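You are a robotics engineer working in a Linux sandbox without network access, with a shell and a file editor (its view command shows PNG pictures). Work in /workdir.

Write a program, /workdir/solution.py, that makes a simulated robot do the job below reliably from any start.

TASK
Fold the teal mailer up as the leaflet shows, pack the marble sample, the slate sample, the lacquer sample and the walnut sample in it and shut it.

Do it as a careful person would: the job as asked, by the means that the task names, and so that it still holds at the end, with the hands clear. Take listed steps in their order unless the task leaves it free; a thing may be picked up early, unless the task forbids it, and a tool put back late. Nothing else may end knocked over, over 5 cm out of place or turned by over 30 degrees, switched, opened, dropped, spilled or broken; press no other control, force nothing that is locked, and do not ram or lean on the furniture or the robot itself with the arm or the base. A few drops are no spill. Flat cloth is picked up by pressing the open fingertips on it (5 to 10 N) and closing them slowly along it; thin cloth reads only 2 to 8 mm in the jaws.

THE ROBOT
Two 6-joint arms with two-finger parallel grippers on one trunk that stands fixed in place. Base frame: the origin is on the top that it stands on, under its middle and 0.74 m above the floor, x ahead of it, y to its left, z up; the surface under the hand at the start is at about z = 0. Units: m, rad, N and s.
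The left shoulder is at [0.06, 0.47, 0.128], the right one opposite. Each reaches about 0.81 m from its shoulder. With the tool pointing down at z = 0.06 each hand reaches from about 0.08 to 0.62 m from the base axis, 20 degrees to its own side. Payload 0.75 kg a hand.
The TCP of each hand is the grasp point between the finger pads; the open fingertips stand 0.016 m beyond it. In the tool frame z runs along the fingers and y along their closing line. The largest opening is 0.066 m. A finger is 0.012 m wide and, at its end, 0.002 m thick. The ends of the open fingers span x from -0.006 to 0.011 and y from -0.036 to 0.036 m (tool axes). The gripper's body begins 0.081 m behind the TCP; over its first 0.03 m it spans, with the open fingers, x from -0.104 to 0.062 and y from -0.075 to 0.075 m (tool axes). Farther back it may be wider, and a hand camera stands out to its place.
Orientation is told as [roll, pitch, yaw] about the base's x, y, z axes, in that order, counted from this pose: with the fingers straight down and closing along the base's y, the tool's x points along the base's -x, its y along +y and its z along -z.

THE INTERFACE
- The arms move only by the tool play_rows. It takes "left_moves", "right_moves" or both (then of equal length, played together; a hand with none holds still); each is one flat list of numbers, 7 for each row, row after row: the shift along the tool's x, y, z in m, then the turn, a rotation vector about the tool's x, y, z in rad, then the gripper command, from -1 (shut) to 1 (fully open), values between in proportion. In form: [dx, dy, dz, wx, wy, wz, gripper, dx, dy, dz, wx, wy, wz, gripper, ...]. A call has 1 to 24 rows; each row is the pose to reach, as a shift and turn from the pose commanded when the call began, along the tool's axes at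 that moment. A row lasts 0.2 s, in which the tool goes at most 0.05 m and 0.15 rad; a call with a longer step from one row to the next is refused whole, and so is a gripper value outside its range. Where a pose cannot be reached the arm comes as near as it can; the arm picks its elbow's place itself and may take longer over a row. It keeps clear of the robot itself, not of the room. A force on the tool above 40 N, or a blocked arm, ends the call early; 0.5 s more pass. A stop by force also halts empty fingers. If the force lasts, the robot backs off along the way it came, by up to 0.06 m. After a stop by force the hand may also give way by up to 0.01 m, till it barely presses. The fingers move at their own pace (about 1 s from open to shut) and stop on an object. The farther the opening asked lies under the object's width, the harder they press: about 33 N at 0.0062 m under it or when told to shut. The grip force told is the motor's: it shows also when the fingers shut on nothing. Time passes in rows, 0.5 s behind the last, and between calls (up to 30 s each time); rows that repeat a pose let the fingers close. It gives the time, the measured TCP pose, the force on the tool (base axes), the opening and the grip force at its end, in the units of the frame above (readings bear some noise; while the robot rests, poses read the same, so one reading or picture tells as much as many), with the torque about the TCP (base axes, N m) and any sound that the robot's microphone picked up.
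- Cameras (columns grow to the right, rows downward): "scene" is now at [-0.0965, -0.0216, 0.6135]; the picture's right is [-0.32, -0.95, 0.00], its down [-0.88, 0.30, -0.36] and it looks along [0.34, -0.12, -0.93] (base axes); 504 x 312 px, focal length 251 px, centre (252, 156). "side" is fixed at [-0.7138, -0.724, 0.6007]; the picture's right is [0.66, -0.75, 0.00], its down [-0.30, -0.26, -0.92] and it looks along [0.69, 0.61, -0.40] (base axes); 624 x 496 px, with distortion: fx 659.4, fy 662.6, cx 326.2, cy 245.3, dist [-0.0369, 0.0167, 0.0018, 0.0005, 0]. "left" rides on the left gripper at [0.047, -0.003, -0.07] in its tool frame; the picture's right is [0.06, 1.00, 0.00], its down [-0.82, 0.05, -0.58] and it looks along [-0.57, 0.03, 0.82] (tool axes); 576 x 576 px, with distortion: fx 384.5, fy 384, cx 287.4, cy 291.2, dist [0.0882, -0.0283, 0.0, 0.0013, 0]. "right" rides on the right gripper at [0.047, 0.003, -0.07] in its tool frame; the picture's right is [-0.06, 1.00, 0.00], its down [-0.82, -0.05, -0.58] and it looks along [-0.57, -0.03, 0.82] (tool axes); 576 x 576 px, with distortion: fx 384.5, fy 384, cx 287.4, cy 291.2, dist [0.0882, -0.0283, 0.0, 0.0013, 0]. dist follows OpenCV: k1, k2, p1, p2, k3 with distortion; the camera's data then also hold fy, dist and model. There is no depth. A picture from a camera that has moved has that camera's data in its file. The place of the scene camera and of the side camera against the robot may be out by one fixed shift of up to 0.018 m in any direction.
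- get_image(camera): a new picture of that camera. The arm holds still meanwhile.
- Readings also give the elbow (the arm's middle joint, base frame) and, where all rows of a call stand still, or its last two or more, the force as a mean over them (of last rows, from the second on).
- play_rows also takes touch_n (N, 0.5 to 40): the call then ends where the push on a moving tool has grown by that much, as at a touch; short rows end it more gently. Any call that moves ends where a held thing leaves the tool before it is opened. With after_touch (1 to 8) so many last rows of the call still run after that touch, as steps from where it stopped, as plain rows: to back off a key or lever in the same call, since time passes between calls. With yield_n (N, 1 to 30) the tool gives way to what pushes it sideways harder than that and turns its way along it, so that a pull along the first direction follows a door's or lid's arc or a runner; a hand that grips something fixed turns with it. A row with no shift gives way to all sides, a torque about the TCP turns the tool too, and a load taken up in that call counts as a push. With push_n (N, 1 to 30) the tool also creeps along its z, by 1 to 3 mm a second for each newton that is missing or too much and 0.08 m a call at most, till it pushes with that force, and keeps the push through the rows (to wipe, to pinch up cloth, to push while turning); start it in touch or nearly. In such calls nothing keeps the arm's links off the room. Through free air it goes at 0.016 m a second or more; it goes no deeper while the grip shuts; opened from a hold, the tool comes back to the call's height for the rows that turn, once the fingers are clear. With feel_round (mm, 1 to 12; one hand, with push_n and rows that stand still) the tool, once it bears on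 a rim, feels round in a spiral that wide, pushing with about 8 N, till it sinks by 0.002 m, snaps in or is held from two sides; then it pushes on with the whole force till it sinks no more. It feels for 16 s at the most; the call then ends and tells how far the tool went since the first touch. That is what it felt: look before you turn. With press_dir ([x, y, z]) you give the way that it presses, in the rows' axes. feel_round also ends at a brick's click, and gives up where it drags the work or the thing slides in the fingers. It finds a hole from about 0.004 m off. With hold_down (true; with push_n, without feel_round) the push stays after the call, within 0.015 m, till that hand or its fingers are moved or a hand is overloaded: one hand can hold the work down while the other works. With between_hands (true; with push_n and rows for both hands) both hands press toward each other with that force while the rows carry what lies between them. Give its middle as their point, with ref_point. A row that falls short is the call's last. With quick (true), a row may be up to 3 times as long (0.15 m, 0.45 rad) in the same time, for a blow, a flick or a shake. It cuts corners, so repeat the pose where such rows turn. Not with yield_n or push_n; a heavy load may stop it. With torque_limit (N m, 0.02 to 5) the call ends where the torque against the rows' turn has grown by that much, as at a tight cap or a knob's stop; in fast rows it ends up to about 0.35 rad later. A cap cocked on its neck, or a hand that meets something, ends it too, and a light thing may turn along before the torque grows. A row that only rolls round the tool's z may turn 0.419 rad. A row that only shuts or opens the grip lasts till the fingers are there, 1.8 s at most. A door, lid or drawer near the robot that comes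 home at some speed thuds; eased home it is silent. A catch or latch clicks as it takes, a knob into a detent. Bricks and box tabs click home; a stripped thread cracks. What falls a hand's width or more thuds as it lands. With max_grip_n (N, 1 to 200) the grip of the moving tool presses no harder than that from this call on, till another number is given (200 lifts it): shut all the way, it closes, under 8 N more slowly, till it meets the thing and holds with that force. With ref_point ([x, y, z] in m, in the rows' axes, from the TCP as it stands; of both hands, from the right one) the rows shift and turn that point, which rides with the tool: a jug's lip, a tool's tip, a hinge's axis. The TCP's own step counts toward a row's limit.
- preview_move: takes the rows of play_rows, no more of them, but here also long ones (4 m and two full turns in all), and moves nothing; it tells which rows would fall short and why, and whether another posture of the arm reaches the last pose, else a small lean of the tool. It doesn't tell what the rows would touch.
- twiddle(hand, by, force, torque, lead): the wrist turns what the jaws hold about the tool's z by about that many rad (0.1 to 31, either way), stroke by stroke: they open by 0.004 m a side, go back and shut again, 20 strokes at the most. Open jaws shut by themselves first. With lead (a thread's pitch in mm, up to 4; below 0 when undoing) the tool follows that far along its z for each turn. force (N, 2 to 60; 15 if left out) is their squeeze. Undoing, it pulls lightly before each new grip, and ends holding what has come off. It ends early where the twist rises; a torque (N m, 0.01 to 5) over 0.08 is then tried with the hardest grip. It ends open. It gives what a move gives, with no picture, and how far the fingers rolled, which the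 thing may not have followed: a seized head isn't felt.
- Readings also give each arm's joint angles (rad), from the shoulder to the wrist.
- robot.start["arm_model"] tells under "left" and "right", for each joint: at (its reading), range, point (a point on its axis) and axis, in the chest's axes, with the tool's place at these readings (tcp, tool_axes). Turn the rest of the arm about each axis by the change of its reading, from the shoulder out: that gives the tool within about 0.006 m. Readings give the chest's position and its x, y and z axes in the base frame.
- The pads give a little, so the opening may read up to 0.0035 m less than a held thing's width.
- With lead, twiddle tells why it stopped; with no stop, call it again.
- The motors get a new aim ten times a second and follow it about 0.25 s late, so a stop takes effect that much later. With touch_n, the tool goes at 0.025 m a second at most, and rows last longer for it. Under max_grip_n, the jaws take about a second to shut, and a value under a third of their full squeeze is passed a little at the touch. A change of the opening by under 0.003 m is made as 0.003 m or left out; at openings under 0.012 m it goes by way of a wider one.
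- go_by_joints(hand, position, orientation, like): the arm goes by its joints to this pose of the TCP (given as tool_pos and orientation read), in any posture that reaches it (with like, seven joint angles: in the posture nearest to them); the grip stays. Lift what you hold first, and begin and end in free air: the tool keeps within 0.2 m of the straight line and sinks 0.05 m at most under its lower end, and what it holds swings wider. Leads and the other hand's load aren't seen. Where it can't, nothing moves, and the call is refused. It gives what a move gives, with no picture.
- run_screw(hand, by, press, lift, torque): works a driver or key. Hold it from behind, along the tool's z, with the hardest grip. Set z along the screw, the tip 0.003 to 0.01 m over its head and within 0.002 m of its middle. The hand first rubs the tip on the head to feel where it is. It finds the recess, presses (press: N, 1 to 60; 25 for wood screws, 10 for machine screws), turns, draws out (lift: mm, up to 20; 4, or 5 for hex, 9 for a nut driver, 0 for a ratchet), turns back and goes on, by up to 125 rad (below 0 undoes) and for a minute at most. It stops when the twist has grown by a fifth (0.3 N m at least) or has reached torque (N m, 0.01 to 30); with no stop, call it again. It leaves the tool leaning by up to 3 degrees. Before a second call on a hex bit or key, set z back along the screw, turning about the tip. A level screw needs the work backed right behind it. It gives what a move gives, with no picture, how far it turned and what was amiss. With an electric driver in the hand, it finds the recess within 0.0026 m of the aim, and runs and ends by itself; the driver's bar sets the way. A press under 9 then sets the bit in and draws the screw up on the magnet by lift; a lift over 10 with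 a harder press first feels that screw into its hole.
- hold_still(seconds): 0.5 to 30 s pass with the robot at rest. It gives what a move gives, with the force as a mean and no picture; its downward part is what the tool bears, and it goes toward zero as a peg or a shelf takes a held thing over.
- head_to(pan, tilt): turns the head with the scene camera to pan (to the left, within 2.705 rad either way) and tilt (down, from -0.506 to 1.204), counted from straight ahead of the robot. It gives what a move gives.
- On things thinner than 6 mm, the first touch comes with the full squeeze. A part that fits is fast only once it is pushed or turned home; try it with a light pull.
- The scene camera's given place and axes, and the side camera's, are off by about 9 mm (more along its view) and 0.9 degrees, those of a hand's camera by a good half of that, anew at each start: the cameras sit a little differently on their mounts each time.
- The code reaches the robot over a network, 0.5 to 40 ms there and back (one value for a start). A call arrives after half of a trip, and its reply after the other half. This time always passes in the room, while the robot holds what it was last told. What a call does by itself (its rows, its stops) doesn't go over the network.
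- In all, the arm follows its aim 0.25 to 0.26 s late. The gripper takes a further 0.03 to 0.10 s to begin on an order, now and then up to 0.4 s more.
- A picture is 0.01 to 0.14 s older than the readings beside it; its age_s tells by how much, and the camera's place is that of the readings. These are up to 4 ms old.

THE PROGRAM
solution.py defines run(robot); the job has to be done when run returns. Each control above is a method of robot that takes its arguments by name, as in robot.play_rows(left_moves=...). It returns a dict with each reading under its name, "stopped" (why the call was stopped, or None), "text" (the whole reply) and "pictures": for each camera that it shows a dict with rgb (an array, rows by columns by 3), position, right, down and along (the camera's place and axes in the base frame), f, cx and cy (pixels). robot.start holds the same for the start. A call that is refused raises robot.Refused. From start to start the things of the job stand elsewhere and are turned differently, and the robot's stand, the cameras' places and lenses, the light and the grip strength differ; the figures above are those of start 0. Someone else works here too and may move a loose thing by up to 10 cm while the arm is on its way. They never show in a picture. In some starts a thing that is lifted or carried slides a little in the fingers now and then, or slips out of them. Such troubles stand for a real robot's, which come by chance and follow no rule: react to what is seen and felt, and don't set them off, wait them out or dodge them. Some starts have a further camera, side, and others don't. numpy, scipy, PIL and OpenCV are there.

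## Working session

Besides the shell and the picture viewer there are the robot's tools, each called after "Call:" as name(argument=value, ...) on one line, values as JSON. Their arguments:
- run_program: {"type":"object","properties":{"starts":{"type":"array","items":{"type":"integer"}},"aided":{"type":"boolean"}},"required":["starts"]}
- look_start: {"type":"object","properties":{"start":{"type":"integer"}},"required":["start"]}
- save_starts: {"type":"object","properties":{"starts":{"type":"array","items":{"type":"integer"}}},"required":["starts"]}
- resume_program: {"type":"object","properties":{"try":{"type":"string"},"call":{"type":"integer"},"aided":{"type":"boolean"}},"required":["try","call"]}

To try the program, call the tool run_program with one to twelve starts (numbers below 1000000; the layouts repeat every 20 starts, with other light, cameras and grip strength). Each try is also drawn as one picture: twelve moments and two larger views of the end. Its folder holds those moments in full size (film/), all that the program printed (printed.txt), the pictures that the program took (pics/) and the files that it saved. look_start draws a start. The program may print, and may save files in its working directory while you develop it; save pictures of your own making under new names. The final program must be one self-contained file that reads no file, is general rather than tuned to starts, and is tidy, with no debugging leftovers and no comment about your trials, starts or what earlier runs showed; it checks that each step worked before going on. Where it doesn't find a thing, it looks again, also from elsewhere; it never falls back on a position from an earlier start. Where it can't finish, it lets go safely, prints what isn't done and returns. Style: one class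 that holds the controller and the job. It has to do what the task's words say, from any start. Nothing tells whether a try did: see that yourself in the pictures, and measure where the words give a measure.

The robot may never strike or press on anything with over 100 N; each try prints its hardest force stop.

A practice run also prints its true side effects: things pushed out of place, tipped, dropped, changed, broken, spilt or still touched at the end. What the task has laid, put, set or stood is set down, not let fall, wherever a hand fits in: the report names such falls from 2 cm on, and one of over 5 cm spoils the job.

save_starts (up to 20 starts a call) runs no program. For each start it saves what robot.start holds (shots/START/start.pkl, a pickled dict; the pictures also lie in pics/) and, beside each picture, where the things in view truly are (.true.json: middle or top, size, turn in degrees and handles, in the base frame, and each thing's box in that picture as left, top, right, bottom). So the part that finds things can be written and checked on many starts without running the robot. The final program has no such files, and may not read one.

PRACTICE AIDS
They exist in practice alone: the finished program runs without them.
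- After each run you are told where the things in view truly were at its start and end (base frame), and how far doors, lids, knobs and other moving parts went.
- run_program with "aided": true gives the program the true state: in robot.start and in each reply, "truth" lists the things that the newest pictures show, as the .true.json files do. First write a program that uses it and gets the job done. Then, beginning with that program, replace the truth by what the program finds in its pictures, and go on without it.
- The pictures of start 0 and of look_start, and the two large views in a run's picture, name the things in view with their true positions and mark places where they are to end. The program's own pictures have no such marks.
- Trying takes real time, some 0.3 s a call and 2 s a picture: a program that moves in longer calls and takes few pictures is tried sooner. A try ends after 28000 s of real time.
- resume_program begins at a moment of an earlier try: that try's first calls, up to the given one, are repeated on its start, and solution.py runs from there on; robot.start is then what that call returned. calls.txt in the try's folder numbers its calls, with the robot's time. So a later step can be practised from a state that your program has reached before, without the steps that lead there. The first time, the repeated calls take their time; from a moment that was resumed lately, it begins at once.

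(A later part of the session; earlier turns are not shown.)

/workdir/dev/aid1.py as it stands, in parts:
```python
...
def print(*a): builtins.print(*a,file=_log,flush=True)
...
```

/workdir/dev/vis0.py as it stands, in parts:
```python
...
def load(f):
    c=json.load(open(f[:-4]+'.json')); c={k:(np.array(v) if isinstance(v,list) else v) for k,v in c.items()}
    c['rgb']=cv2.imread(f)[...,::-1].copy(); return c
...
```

View /workdir/runs/062_start0/film.png

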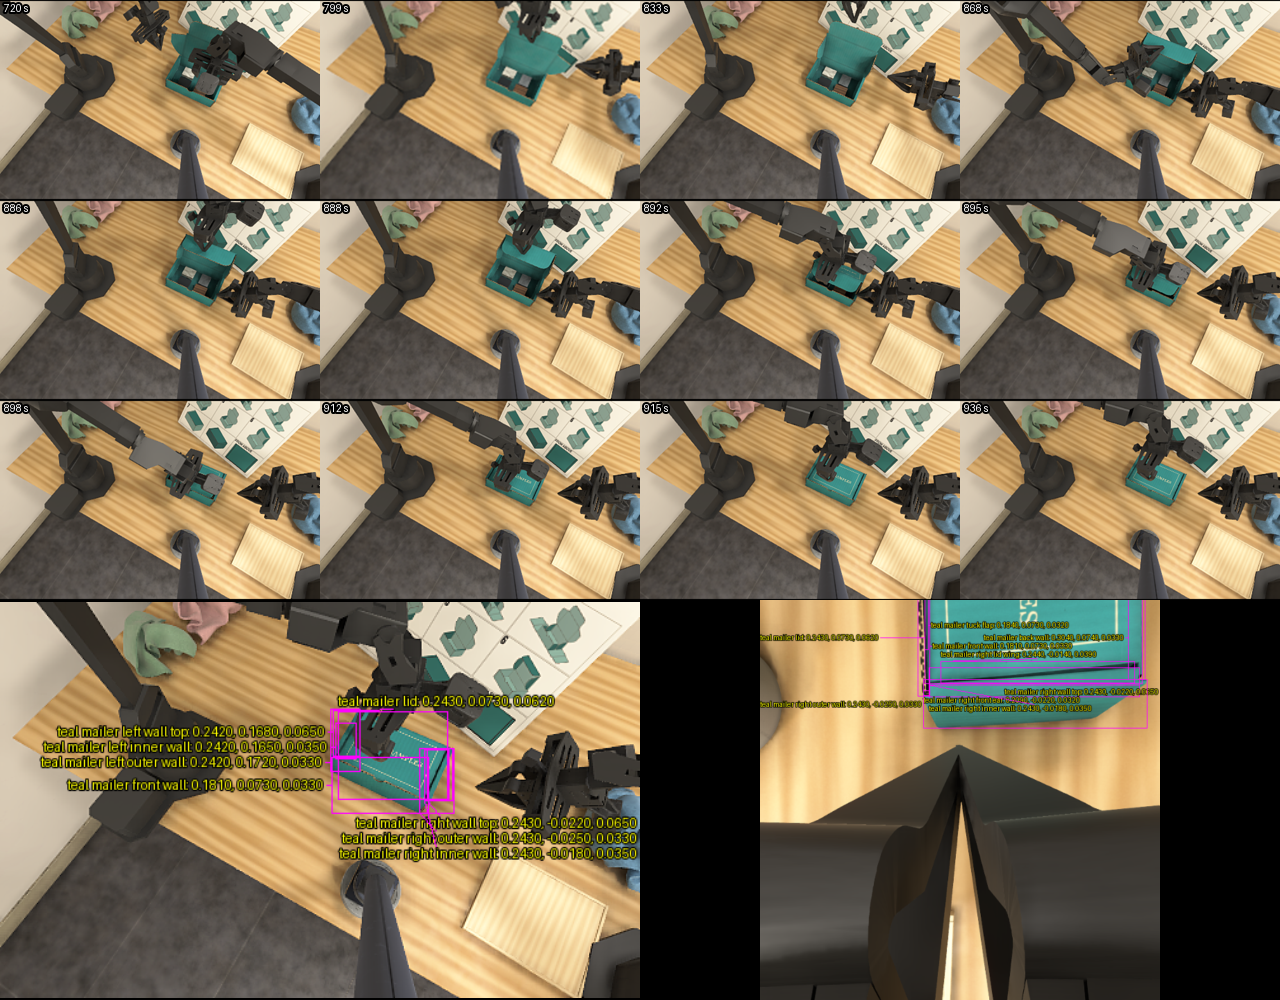

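```bash
cd /workdir
cat dev/vis0.py dev/fit0.py dev/calfit2.py; cat dev/exp14.py | head -40
```

```text
import numpy as np,cv2,json,glob
def load(f):
    c=json.load(open(f[:-4]+'.json')); c={k:(np.array(v) if isinstance(v,list) else v) for k,v in c.items()}
    c['rgb']=cv2.imread(f)[...,::-1].copy(); return c
def proj(c,P,R=None,p=None):
    R=np.array([c['right'],c['down'],c['along']]).T if R is None else R
    p=c['position'] if p is None else p
    Q=(P-p)@R; z=np.maximum(Q[...,2],1e-4); x=Q[...,0]/z; y=Q[...,1]/z
    if 'dist' in c:
        k1,k2,p1,p2,k3=c['dist']; r2=np.minimum(x*x+y*y,2.0); d=1+k1*r2+k2*r2**2+k3*r2**3
        x,y=x*d+2*p1*x*y+p2*(r2+2*x*x),y*d+p1*(r2+2*y*y)+2*p2*x*y
    return np.stack([c['f']*x+c['cx'],c.get('fy',c['f'])*y+c['cy']],-1)
def rect(c,org,yaw,ur=(-0.16,0.34),vr=(-0.26,0.26),res=0.001,z=0.003,R=None,p=None):
    u=np.arange(ur[1],ur[0],-res); v=np.arange(vr[1],vr[0],-res)
    U,V=np.meshgrid(u,v,indexing='ij'); ca,sa=np.cos(yaw),np.sin(yaw)
    P=np.stack([org[0]+ca*U-sa*V,org[1]+sa*U+ca*V,0*U+z],-1)
    m=proj(c,P,R,p).astype(np.float32)
    return cv2.remap(c['rgb'],m[...,0],m[...,1],cv2.INTER_CUBIC)
import numpy as np,cv2
from scipy.spatial.transform import Rotation as Rot
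from scipy.ndimage import map_coordinates as mc
from vis0 import proj
HALF=np.array([(302,0),(302,65),(299.5,74),(293,80.5),(284,83),(245,83),(245,87),(238,88),(220,141),(177,141),(160,131),(147,120),(136,108),(128,95),(122,96),(120.5,129),(107,152),(64.5,152),(62,152),(62,165),(59,165),(56,226),(-56,226),(-59,165),(-62,165),(-62,152),(-64.5,152),(-107,152),(-120.5,129),(-122,96),(-124,96),(-124,11),(-121,10.5),(-115,6.5),(-113,0)])/1000
def edge_pts(H=HALF,step=0.005):
    P=[];N=[];I=[]
    for sg in(1,-1):
        for i,(a,b) in enumerate(zip(H[:-1],H[1:])):
            L=np.linalg.norm(b-a)
            if L<0.008 or i==13 or i==18 or i==24: continue
            t=(b-a)/L; k=max(1,int((L-0.004)/step))
            for j in range(k):
                p=a+t*(0.002+(L-0.004)*(j+.5)/k)
                if i==21 and 0.019<abs(p[0])<0.046: continue
                P.append(p*[1,sg]); N.append(np.array([t[1],-t[0]])*[1,sg]); I.append(i)
    return np.array(P),np.array(N),np.array(I)
def chans(rgb):
    g=cv2.GaussianBlur(rgb.astype(np.float32),(0,0),0.8); R,G,B=g[...,0],g[...,1],g[...,2]
    return (G+B-2*R)/(R+G+B+30), g.sum(-1)/3, (G+B)/2-R
def search(c,ch,R,p,W,Nw,rng):
    a=proj(c,W,R,p); t=np.cross(Nw,[0,0,1.]); b=proj(c,W+t*0.001,R,p)-a; b/=np.linalg.norm(b,axis=1)[:,None]+1e-9
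    n=np.c_[b[:,1],-b[:,0]]; n*=np.sign(((proj(c,W+Nw*0.001,R,p)-a)*n).sum(1))[:,None]
    o=np.arange(-rng-5,rng+5.01,0.5); X=a[:,None]+o[None,:,None]*n[:,None]
    S=[mc(k,[X[...,1],X[...,0]],order=1,cval=np.nan) for k in ch]
    T,L,C=S; i=np.arange(10,len(o)-10)
    ok=(T[:,i-6]>0.12)&(T[:,i+9]<-0.05)&(L[:,i+9]>70)
    g=np.nan_to_num(C[:,i-2]-C[:,i+2]); sc=g*ok*(1-0.5*np.abs(o[i])/(rng+1))
    j=sc.argmax(1); good=(sc.max(1)>6)&(((W-p)@R)[:,2]>0.03)
    k=np.arange(len(j)); J=i[j]
    hi=C[k,J-7]; lo=np.nan_to_num(C[k,J+8])
    seg=np.nan_to_num(C[k[:,None],J[:,None]+np.arange(-6,7)])
    w=np.clip(seg/np.maximum(hi[:,None],1)*1.0,0,1)
    d=o[J]-3.25+0.5*w.sum(1)
    good&=np.isfinite(d)
    return good,a+np.nan_to_num(d)[:,None]*n,n
def fit(c,W,Nw,R,p,rngs=(40,25,12,6,4,3)):
    ch=chans(c['rgb']); R0,p0=R,p; x=np.zeros(6)
    pose=lambda x:(Rot.from_rotvec(x[3:]).as_matrix()@R0,p0+x[:3])
    for rng in rngs:
        good,q,n=search(c,ch,*pose(x),W,Nw,rng)
        Wg,q,n=W[good],q[good],n[good]
        if good.sum()<10: return None
        f=lambda x:((proj(c,Wg,*pose(x))-q)*n).sum(1)
        for it in range(6):
            r=f(x); J=np.array([(f(x+1e-5*e)-r)/1e-5 for e in np.eye(6)]).T
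            w=1/(1+(r/max(0.7,rng/5))**2); Pr=np.diag([1/.02**2]*3+[1/.08**2]*3)*max(1,rng/3)**2
            H=J.T@(w[:,None]*J)+Pr; x=x-np.linalg.solve(H,J.T@(w*r)+Pr@x)
    return dict(R=pose(x)[0],p=pose(x)[1],H=H,r=f(x),good=good,q=q,n=n,W=Wg)
def mailer_pose(truths):
    ref={'teal mailer':(0,0),'teal mailer lid':(.1845,0),'teal mailer tuck flap':(.272,0),'teal mailer back wall':(.0931,0),'teal mailer front wall':(-.092,0)}
    for s,g in(('left',1),('right',-1)):
        for n,u,v in(('lid wing',.1855,.1104),('back ear',.0918,.1223),('front ear',-.0918,.1223),('inner wall',0,.1992),('wall top',0,.1648),('outer wall',0,.13)): ref[f'teal mailer {s} {n}']=(u,g*v)
    T={t['name']:t['centre'][:2] for t in truths if t['name'] in ref}
    a=np.array([complex(*ref[n]) for n in T]); b=np.array([complex(*T[n]) for n in T])
    r=((b-b.mean())*np.conj(a-a.mean())).sum(); r/=abs(r); o=b.mean()-r*a.mean()
    return np.array([o.real,o.imag,np.angle(r)])
exec(open('calfit.py').read().split("for f in(")[0])
for f in('cal0.pkl','cal9.pkl'):
  d=pickle.load(open(f,'rb'))
  for h in('left','right'):
    K=Kin(d['am'][h],np.array([0,0,.128]))
    O=[o for o in d['out'] if o['h']==h and o['f'] is not None]
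    rows=[]
    for o in O:
        q=np.array(o['last'][h+'_joint angles'])[K.I]; p=np.array(o['last'][h+'_tool_pos']); R=ori(o['last'][h+'_orientation'])
        c=o['c']; Rc=np.array([c['right'],c['down'],c['along']]).T; pc=c['position']
        _,_,P,Ax=K.fk(q,True)
        e=np.r_[o['f']['p']-pc,rv(o['f']['R']@Rc.T)]
        J=np.r_[np.cross(Ax,pc-P).T,Ax.T]
        M=np.zeros((6,6)); M[:3,:3]=R; M[3:,3:]=R
        Bs=np.eye(6); Bs[:3,3:]=np.cross(np.eye(3),pc-P[1]).T
        C=np.linalg.inv(o['f']['H'])*0.5**2*4+np.diag([.0003**2]*3+[.001**2]*3)
        rows.append((e,J,M,Bs,grav(K,q),np.linalg.cholesky(np.linalg.inv(C)).T,q,p,pc,o))
    name='off+mount+sag'
    As=[];bs=[];A0=[]
    for e,J,M,Bs,g,L,q,p,pc,o in rows:
        cols=[np.zeros((6,1))];pr=[1]
        if 'off' in name: cols.append(J);pr+=[.03]*6
        if 'mount' in name: cols.append(M);pr+=[.005]*3+[.015]*3
        if 'sag' in name: cols.append((J*g)[:,1:]);pr+=[.01,.01,.05,.05,.05]
        a=np.hstack(cols);A0.append(a);As.append(L@a);bs.append(L@e)
    w=np.ones(len(rows))
    for it in range(20):
        x=np.linalg.lstsq(np.vstack([a*k for a,k in zip(As,w)]+[np.diag(1/np.array(pr))]),np.r_[np.concatenate([a*k for a,k in zip(bs,w)]),np.zeros(len(pr))],rcond=None)[0]
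        chi=np.array([np.linalg.norm(b-a@x) for a,b in zip(As,bs)]); w=1/np.sqrt(1+(chi/3)**2)
    print(f,h,x[1:]*1000)
    for r,a,k in zip(rows,A0,chi):
        e=r[0]-a@x; o=r[-1]; s=np.sqrt(np.diag(np.linalg.inv(o['f']['H'])))*.5
        print('  n',len(o['f']['r']),'rms %.2f chi %.1f'%(np.sqrt((o['f']['r']**2).mean()),k),'tcp',(e[:3]+np.cross(e[3:],r[7]-r[8]))*1000,np.degrees(e[3:]),'g',r[4][1:],'sd',s[:3].max().round(4)*1000)
def run(robot):
    s=Aid(robot); s.head(0.5,1.2); s.tr('start'); B=s.B
    hold=B@tool(A([.035,-.03,.003]),lean(40,105),X)
    s.go('right',shift([0,-.15,.15])@hold,0); s.go('right',shift([0,0,.05])@hold)
    s.press('right',hold,15); s.tr('held'); B=s.B
    w=.01; spot=TIP-Y*(w/2+.001)
    al=lean(50,0); cl=A([1.,0,0])
    P=lambda u,z:B@tool(A([u,.06,z]),al,cl,spot)
    print(P(-.14,0))
    s.go('left',B@tool(A([.1,.15,.2]),-Z,X+Y),w)
    s.go('left',P(-.10,.15)); s.go('left',P(-.140,.04)); s.show('left')
    z=s.press('left',P(-.140,0),7)
    s.go('left',P(-.124,z),step=.005,load=[9,0,-7]); s.show('left','slid'); s.tr('slid')
    r=.0627
    s.play(left=[(P(-.0613-r*np.cos(t),z+r*np.sin(t)),None,8*A([np.cos(t),0,-np.sin(t)])) for t in rad(np.linspace(2,70,16))]); s.show('left','lift'); s.tr('lift',('scene','left'))
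    s.go('left',shift([-.02,0,.03])@s.arm['left'].goal,load=[0,0,0]); s.tr('off',('scene','left')); B=s.B
    if s.ang.get('front wall',0)<15: return
    s.mark('lifted')
    G=lambda t,r=.04:B@turn(Y,rad(t),A([-.0613,0,.0015]))@tool(A([-.0613-r,.04,.0015]),X,Z)
    s.go('left',G(55,.09),.045,exact=True); s.go('left',G(55),step=.015,exact=True); s.show('left'); s.go('left',G(55),0,hold=5); s.show('left','grip')
    s.go('right',shift([0,-.01,.03])@hold,load=[0,0,0]); s.go('right',shift([0,-.2,.15])@hold); s.tr('gripped')
    s.mark('gripped')
    cur=55
    for top,dwell in((100,0),(100,10),(100,30),(100,60),(145,0),(145,30),(145,60)):
        s.play(left=[(G(t),None,None) for t in np.linspace(cur,top,12)]); s.wait(dwell); s.show('left'); s.tr('at %d dwell %d'%(top,dwell))
        cur=top*.6
        s.play(left=[(G(t),None,None) for t in np.linspace(top,cur,10)]+[(G(cur),.04,None)]*5); s.tr('   released')
        s.go('left',G(cur),0,hold=5)
```

```bash
cd /workdir; ls runs/054_start0/pics | head -8; ls runs/054_start0/pics | wc -l; cat runs/054_start0/pics/$(ls runs/054_start0/pics | grep json | sed -n 3p); echo; python3 - <<'E'
import cv2,glob,numpy as np
fs=[f for r in('034','046','054','062') for f in sorted(glob.glob('runs/%s_start0/pics/*.png'%r)) if 'scene' not in f]
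print(len(fs)); sel=fs[::max(1,len(fs)//12)][:12]; print([f[5:8]+f[-14:] for f in sel])
ims=[cv2.resize(cv2.imread(f),(400,400),interpolation=cv2.INTER_AREA) for f in sel]
cv2.imwrite('pics/a.png',np.vstack([np.hstack(ims[i:i+4]) for i in range(0,12,4)]))
E
```

```text
407_scene.json
407_scene.png
419_scene.json
419_scene.png
441_scene.json
441_scene.png
442_left.json
442_left.png
94
{"position": [-0.1011, 0.032, 0.6135], "right": [0.4772, -0.8788, 0.0], "down": [-0.819, -0.4448, -0.3626], "along": [0.3186, 0.173, -0.932], "f": 251.3, "cx": 252.0, "cy": 156.0, "age_s": 0.019}
61
['034/074_right.png', '034/122_right.png', '046/244_right.png', '046/296_right.png', '046/313_right.png', '046/331_right.png', '054s/488_left.png', '054s/525_left.png', '054s/542_left.png', '054s/560_left.png', '062s/812_left.png', '062s/828_left.png']
```

View /workdir/pics/a.png

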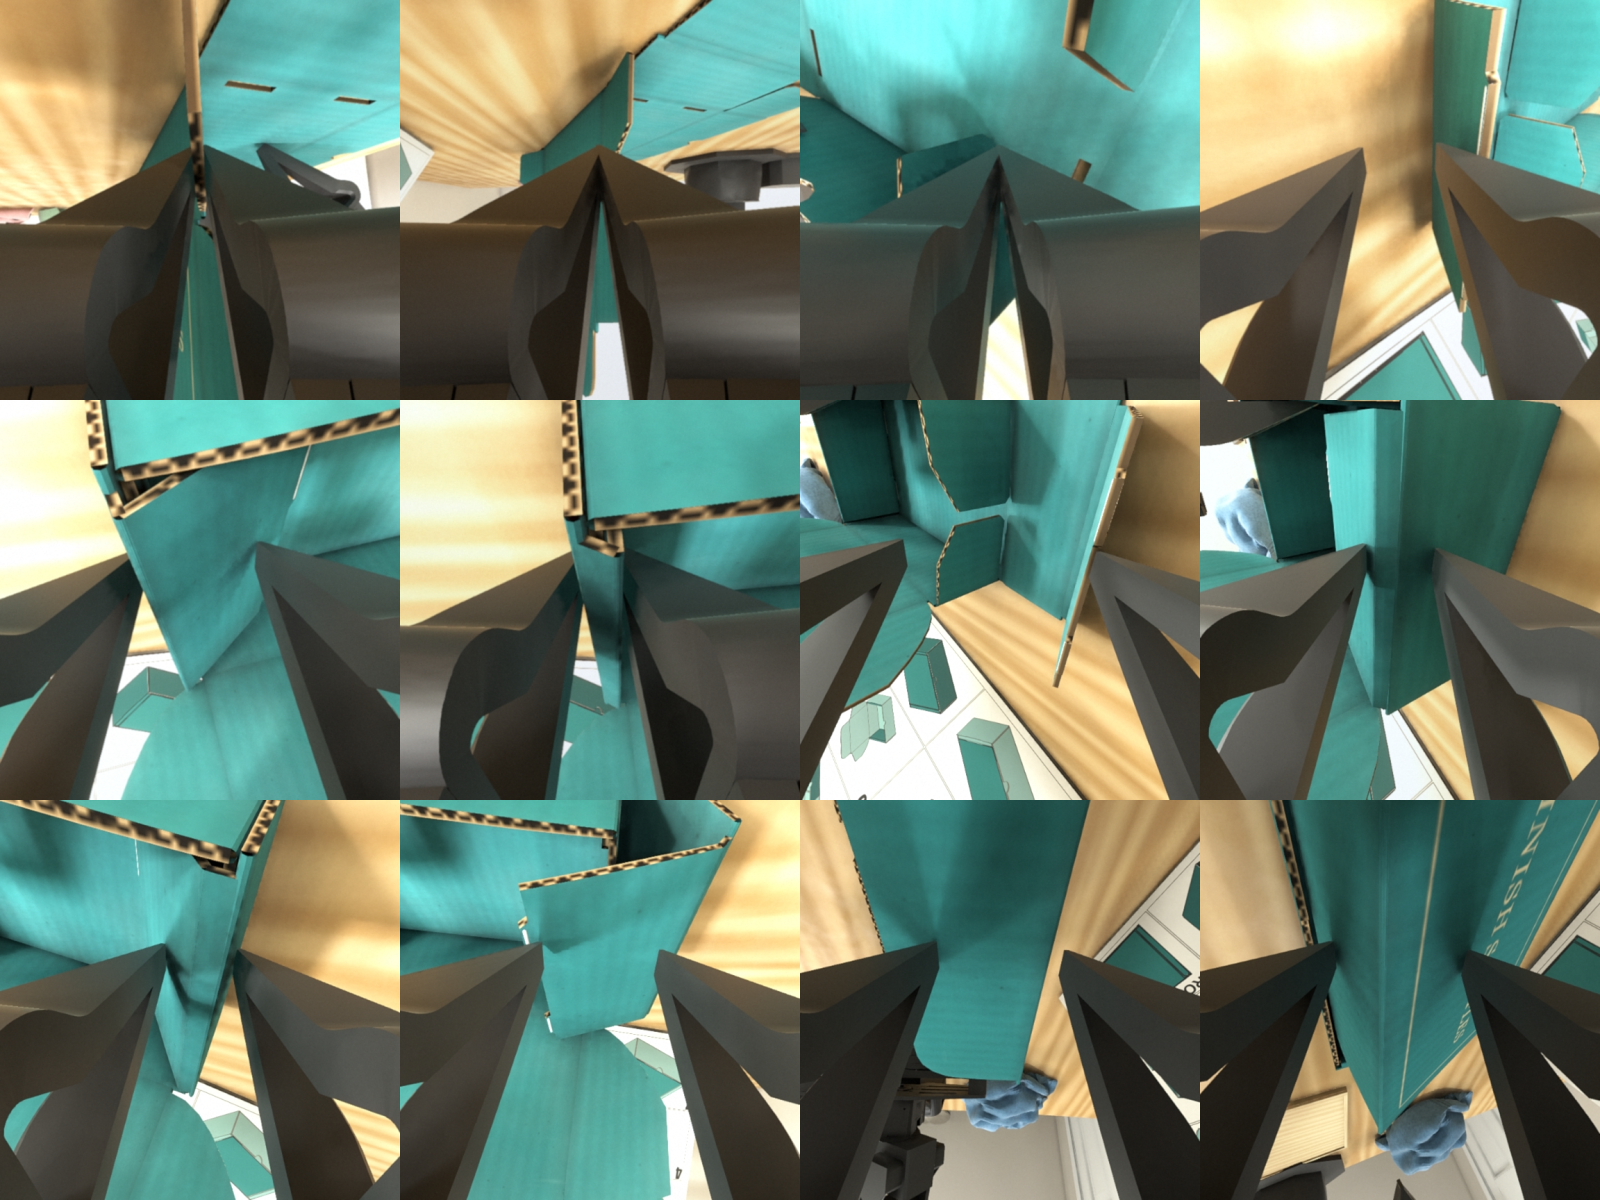

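```bash
cd /workdir; python3 - <<'E'
import cv2,glob,numpy as np
fs=[f for r in('034','046','054','062') for f in sorted(glob.glob('runs/%s_start0/pics/*scene.png'%r))]
print(len(fs)); sel=fs[2::max(1,len(fs)//9)][:9]; print([f[5:8]+f[-14:] for f in sel])
ims=[cv2.resize(cv2.imread(f)[0:190,140:390],None,fx=2,fy=2,interpolation=cv2.INTER_CUBIC) for f in sel]
cv2.imwrite('pics/a.png',np.vstack([np.hstack(ims[i:i+3]) for i in range(0,9,3)]))
E
ls pics; head -c 1500 dev/trk4.py
```

```text
81
['034/078_scene.png', '034/121_scene.png', '046/222_scene.png', '046/295_scene.png', '046/327_scene.png', '054/487_scene.png', '054/530_scene.png', '054/571_scene.png', '062/824_scene.png']
a.png
b.png
hand3.png
lay.png
t.png
trk.png
exec(open('calfit.py').read().split("for f in(")[0])
np.set_printoptions(precision=1,suppress=True,linewidth=220)
for st in(0,9):
  D,am=pickle.load(open(f'../runs/016_start{st}/trk.pkl','rb'))
  for h in('left','right'):
    K=Kin(am[h],np.array([0,0,.128]))
    R=[d for d in D if d[0]==h]; C=np.array([d[1] for d in R]); M=np.array([d[2] for d in R]); G=np.array([grav(K,q) for q in M])
    e=(C-M)[1:]*1000; dm=np.diff(M,axis=0)*1000; G=G[1:]; ok=np.arange(1,108)%36>0
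    out=[]
    for i in range(6):
        k=ok&(abs(dm[:,i])>4); s=np.sign(dm[k,i]); g=G[k,i]
        A=np.c_[s*0+1,g,s,s*abs(g),dm[k,i]/30]; x=np.linalg.solve(A.T@A+np.diag([.01,.01,.01,.3,.01]),A.T@e[k,i])
        out.append('%s %.1f'%(x,(e[k,i]-A@x).std()))
    print(st,h[0],' | '.join(out))
    if st==0 and h=='right':
        for k in range(72,90): print(e[k],dm[k])
```

View /workdir/pics/a.png

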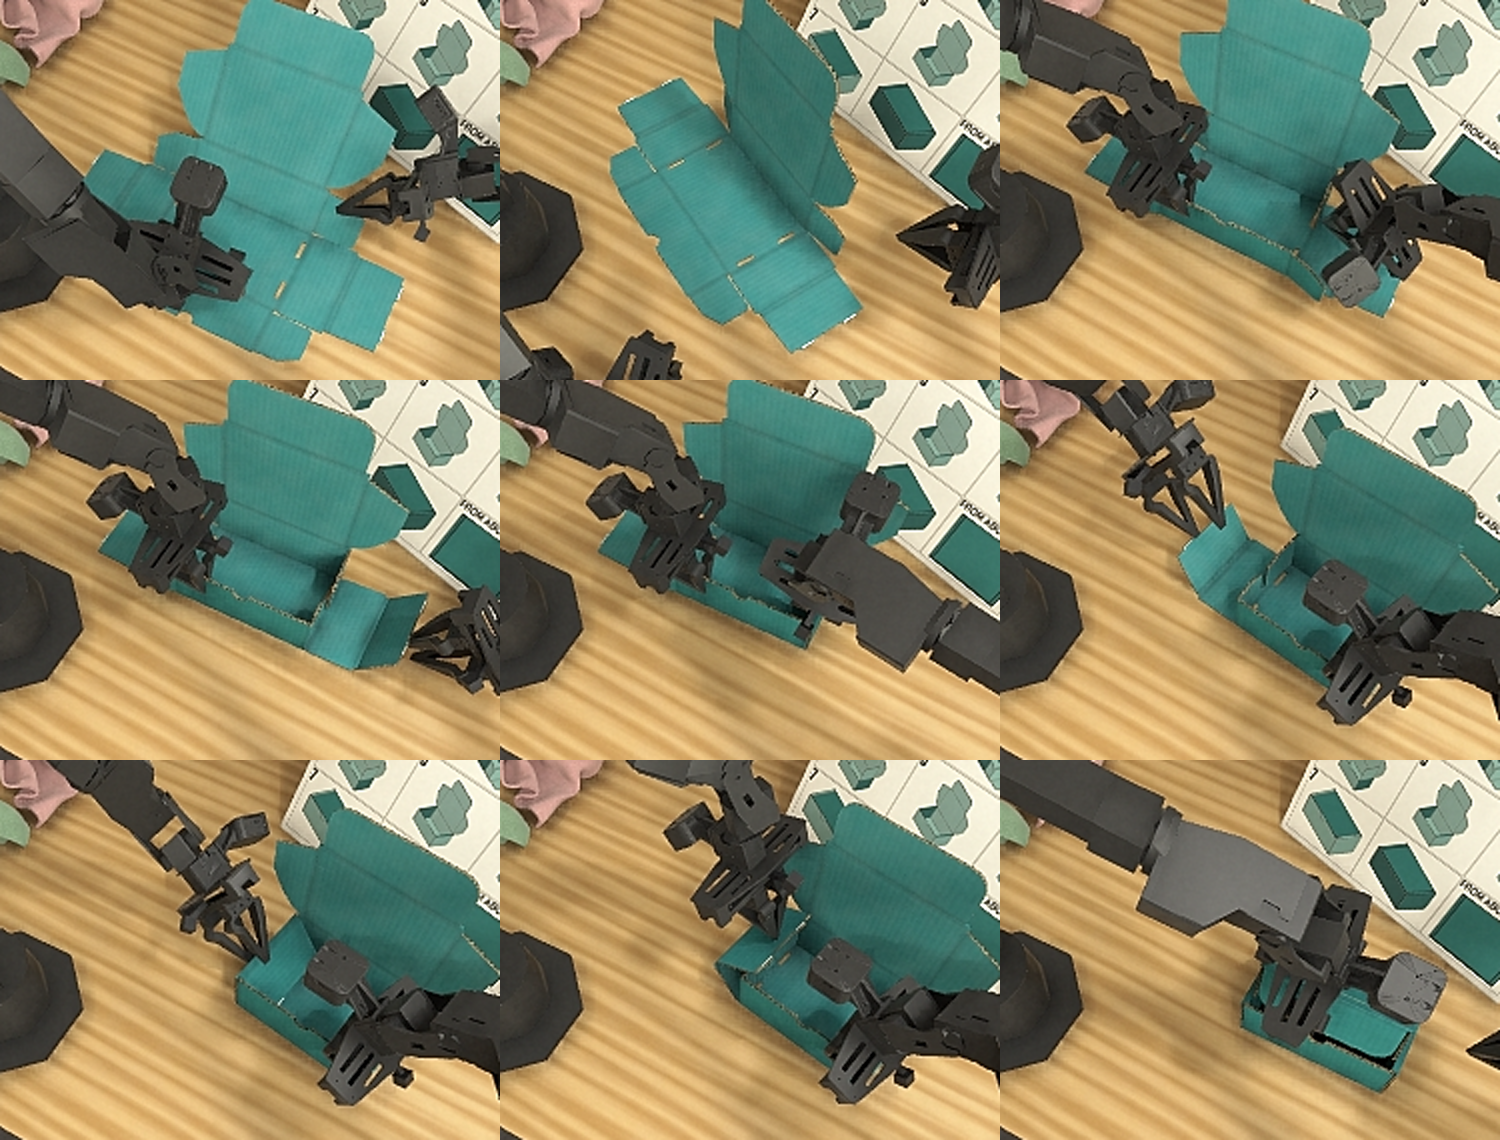

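```bash
cd /workdir; python3 - <<'E'
import cv2,glob,numpy as np,json,pickle
ims=[cv2.resize(cv2.imread('shots/%d/pics/000_scene.png'%k),(378,234),interpolation=cv2.INTER_AREA) for k in range(20)]
cv2.imwrite('pics/a.png',np.vstack([np.hstack(ims[i:i+4]) for i in range(0,20,4)]))
for k in range(20):
    st=pickle.load(open('shots/%d/start.pkl'%k,'rb')); P=st['pictures']
    names={t['name']:t for f in glob.glob('shots/%d/pics/*.true.json'%k) for t in (lambda d:d if isinstance(d,list) else d['things'])(json.load(open(f)))}
    m=names.get('teal mailer',{})
    print(k,list(P),P['scene']['rgb'].shape[:2],round(P['scene']['f']),'dist' in P['scene'],P['left']['rgb'].shape[:2],round(P['left']['f']),np.round(st['left_tool_pos'],2),np.round(st['right_tool_pos'],2),m.get('size'),m.get('foot_top_z'),[n for n in names if 'mailer' not in n and 'sample' not in n][:5] if k<6 else '')
E
```

```text
0 ['scene', 'right', 'left', 'side'] (312, 504) 251 False (576, 576) 384 [0.39 0.47 0.2 ] [ 0.28 -0.31  0.32] [0.196, 0.123, 0.003] [0.0, 0.003] ['fingertip towel', 'blue pyjama top']
1 ['scene', 'right', 'left', 'side'] (312, 504) 218 False (576, 576) 384 [0.35 0.04 0.2 ] [ 0.31 -0.17  0.23] [0.196, 0.123, 0.003] [0.0, 0.003] ['blue pyjama top']
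2 ['scene', 'right', 'left', 'side'] (312, 504) 200 False (576, 576) 384 [0.33 0.11 0.2 ] [ 0.3  -0.18  0.25] [0.196, 0.123, 0.003] [0.0, 0.003] ['blue pyjama top']
3 ['scene', 'right', 'left', 'side'] (312, 504) 215 False (576, 576) 384 [0.35 0.05 0.2 ] [ 0.41 -0.31  0.24] [0.196, 0.123, 0.003] [0.0, 0.003] ['blue pyjama top']
4 ['scene', 'right', 'left', 'side'] (312, 504) 199 False (576, 576) 384 [0.34 0.07 0.2 ] [ 0.31 -0.18  0.29] [0.196, 0.123, 0.003] [0.0, 0.003] ['blue pyjama top']
5 ['scene', 'right', 'left', 'side'] (312, 504) 190 False (576, 576) 384 [0.34 0.1  0.23] [ 0.36 -0.22  0.23] [0.196, 0.123, 0.003] [0.0, 0.003] ['blue pyjama top']
6 ['scene', 'right', 'left', 'side'] (312, 504) 190 False (576, 576) 384 [0.34 0.09 0.2 ] [ 0.3  -0.19  0.28] [0.196, 0.123, 0.003] [0.0, 0.003] 
7 ['scene', 'right', 'left', 'side'] (312, 504) 229 False (576, 576) 384 [0.35 0.06 0.24] [ 0.34 -0.31  0.23] [0.196, 0.123, 0.003] [0.0, 0.003] 
8 ['scene', 'right', 'left', 'side'] (312, 504) 234 False (576, 576) 384 [ 0.29 -0.01  0.2 ] [ 0.3  -0.42  0.33] [0.196, 0.123, 0.003] [0.0, 0.003] 
9 ['scene', 'right', 'left', 'side'] (312, 504) 198 False (576, 576) 384 [0.34 0.1  0.2 ] [ 0.34 -0.24  0.26] [0.196, 0.123, 0.003] [0.0, 0.003] 
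10 ['scene', 'right', 'left', 'side'] (312, 504) 227 False (576, 576) 384 [ 0.29 -0.01  0.2 ] [ 0.38 -0.46  0.25] [0.196, 0.123, 0.003] [0.0, 0.003] 
11 ['scene', 'right', 'left', 'side'] (312, 504) 224 False (576, 576) 384 [0.4  0.47 0.25] [ 0.32 -0.37  0.26] [0.196, 0.123, 0.003] [0.0, 0.003] 
12 ['scene', 'right', 'left', 'side'] (312, 504) 239 False (576, 576) 384 [0.39 0.47 0.2 ] [ 0.29 -0.44  0.32] [0.196, 0.123, 0.003] [0.0, 0.003] 
13 ['scene', 'right', 'left', 'side'] (312, 504) 224 False (576, 576) 384 [ 0.29 -0.01  0.2 ] [ 0.3  -0.44  0.33] [0.196, 0.123, 0.003] [0.0, 0.003] 
14 ['scene', 'right', 'left', 'side'] (312, 504) 212 False (576, 576) 384 [0.4  0.47 0.28] [ 0.26 -0.36  0.29] [0.196, 0.123, 0.003] [0.0, 0.003] 
15 ['scene', 'right', 'left', 'side'] (312, 504) 216 False (576, 576) 384 [0.39 0.47 0.2 ] [ 0.34 -0.47  0.31] [0.196, 0.123, 0.003] [0.0, 0.003] 
16 ['scene', 'right', 'left', 'side'] (312, 504) 206 False (576, 576) 384 [0.4  0.47 0.25] [ 0.33 -0.39  0.26] [0.196, 0.123, 0.003] [0.0, 0.003] 
17 ['scene', 'right', 'left', 'side'] (312, 504) 238 False (576, 576) 384 [0.4  0.47 0.29] [ 0.35 -0.37  0.3 ] [0.196, 0.123, 0.003] [0.0, 0.003] 
18 ['scene', 'right', 'left', 'side'] (312, 504) 241 False (576, 576) 384 [0.33 0.12 0.2 ] [ 0.35 -0.23  0.24] [0.196, 0.123, 0.003] [0.0, 0.003] 
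19 ['scene', 'right', 'left', 'side'] (312, 504) 210 False (576, 576) 384 [ 0.29 -0.01  0.2 ] [ 0.37 -0.39  0.29] [0.196, 0.123, 0.003] [0.0, 0.003] 
```

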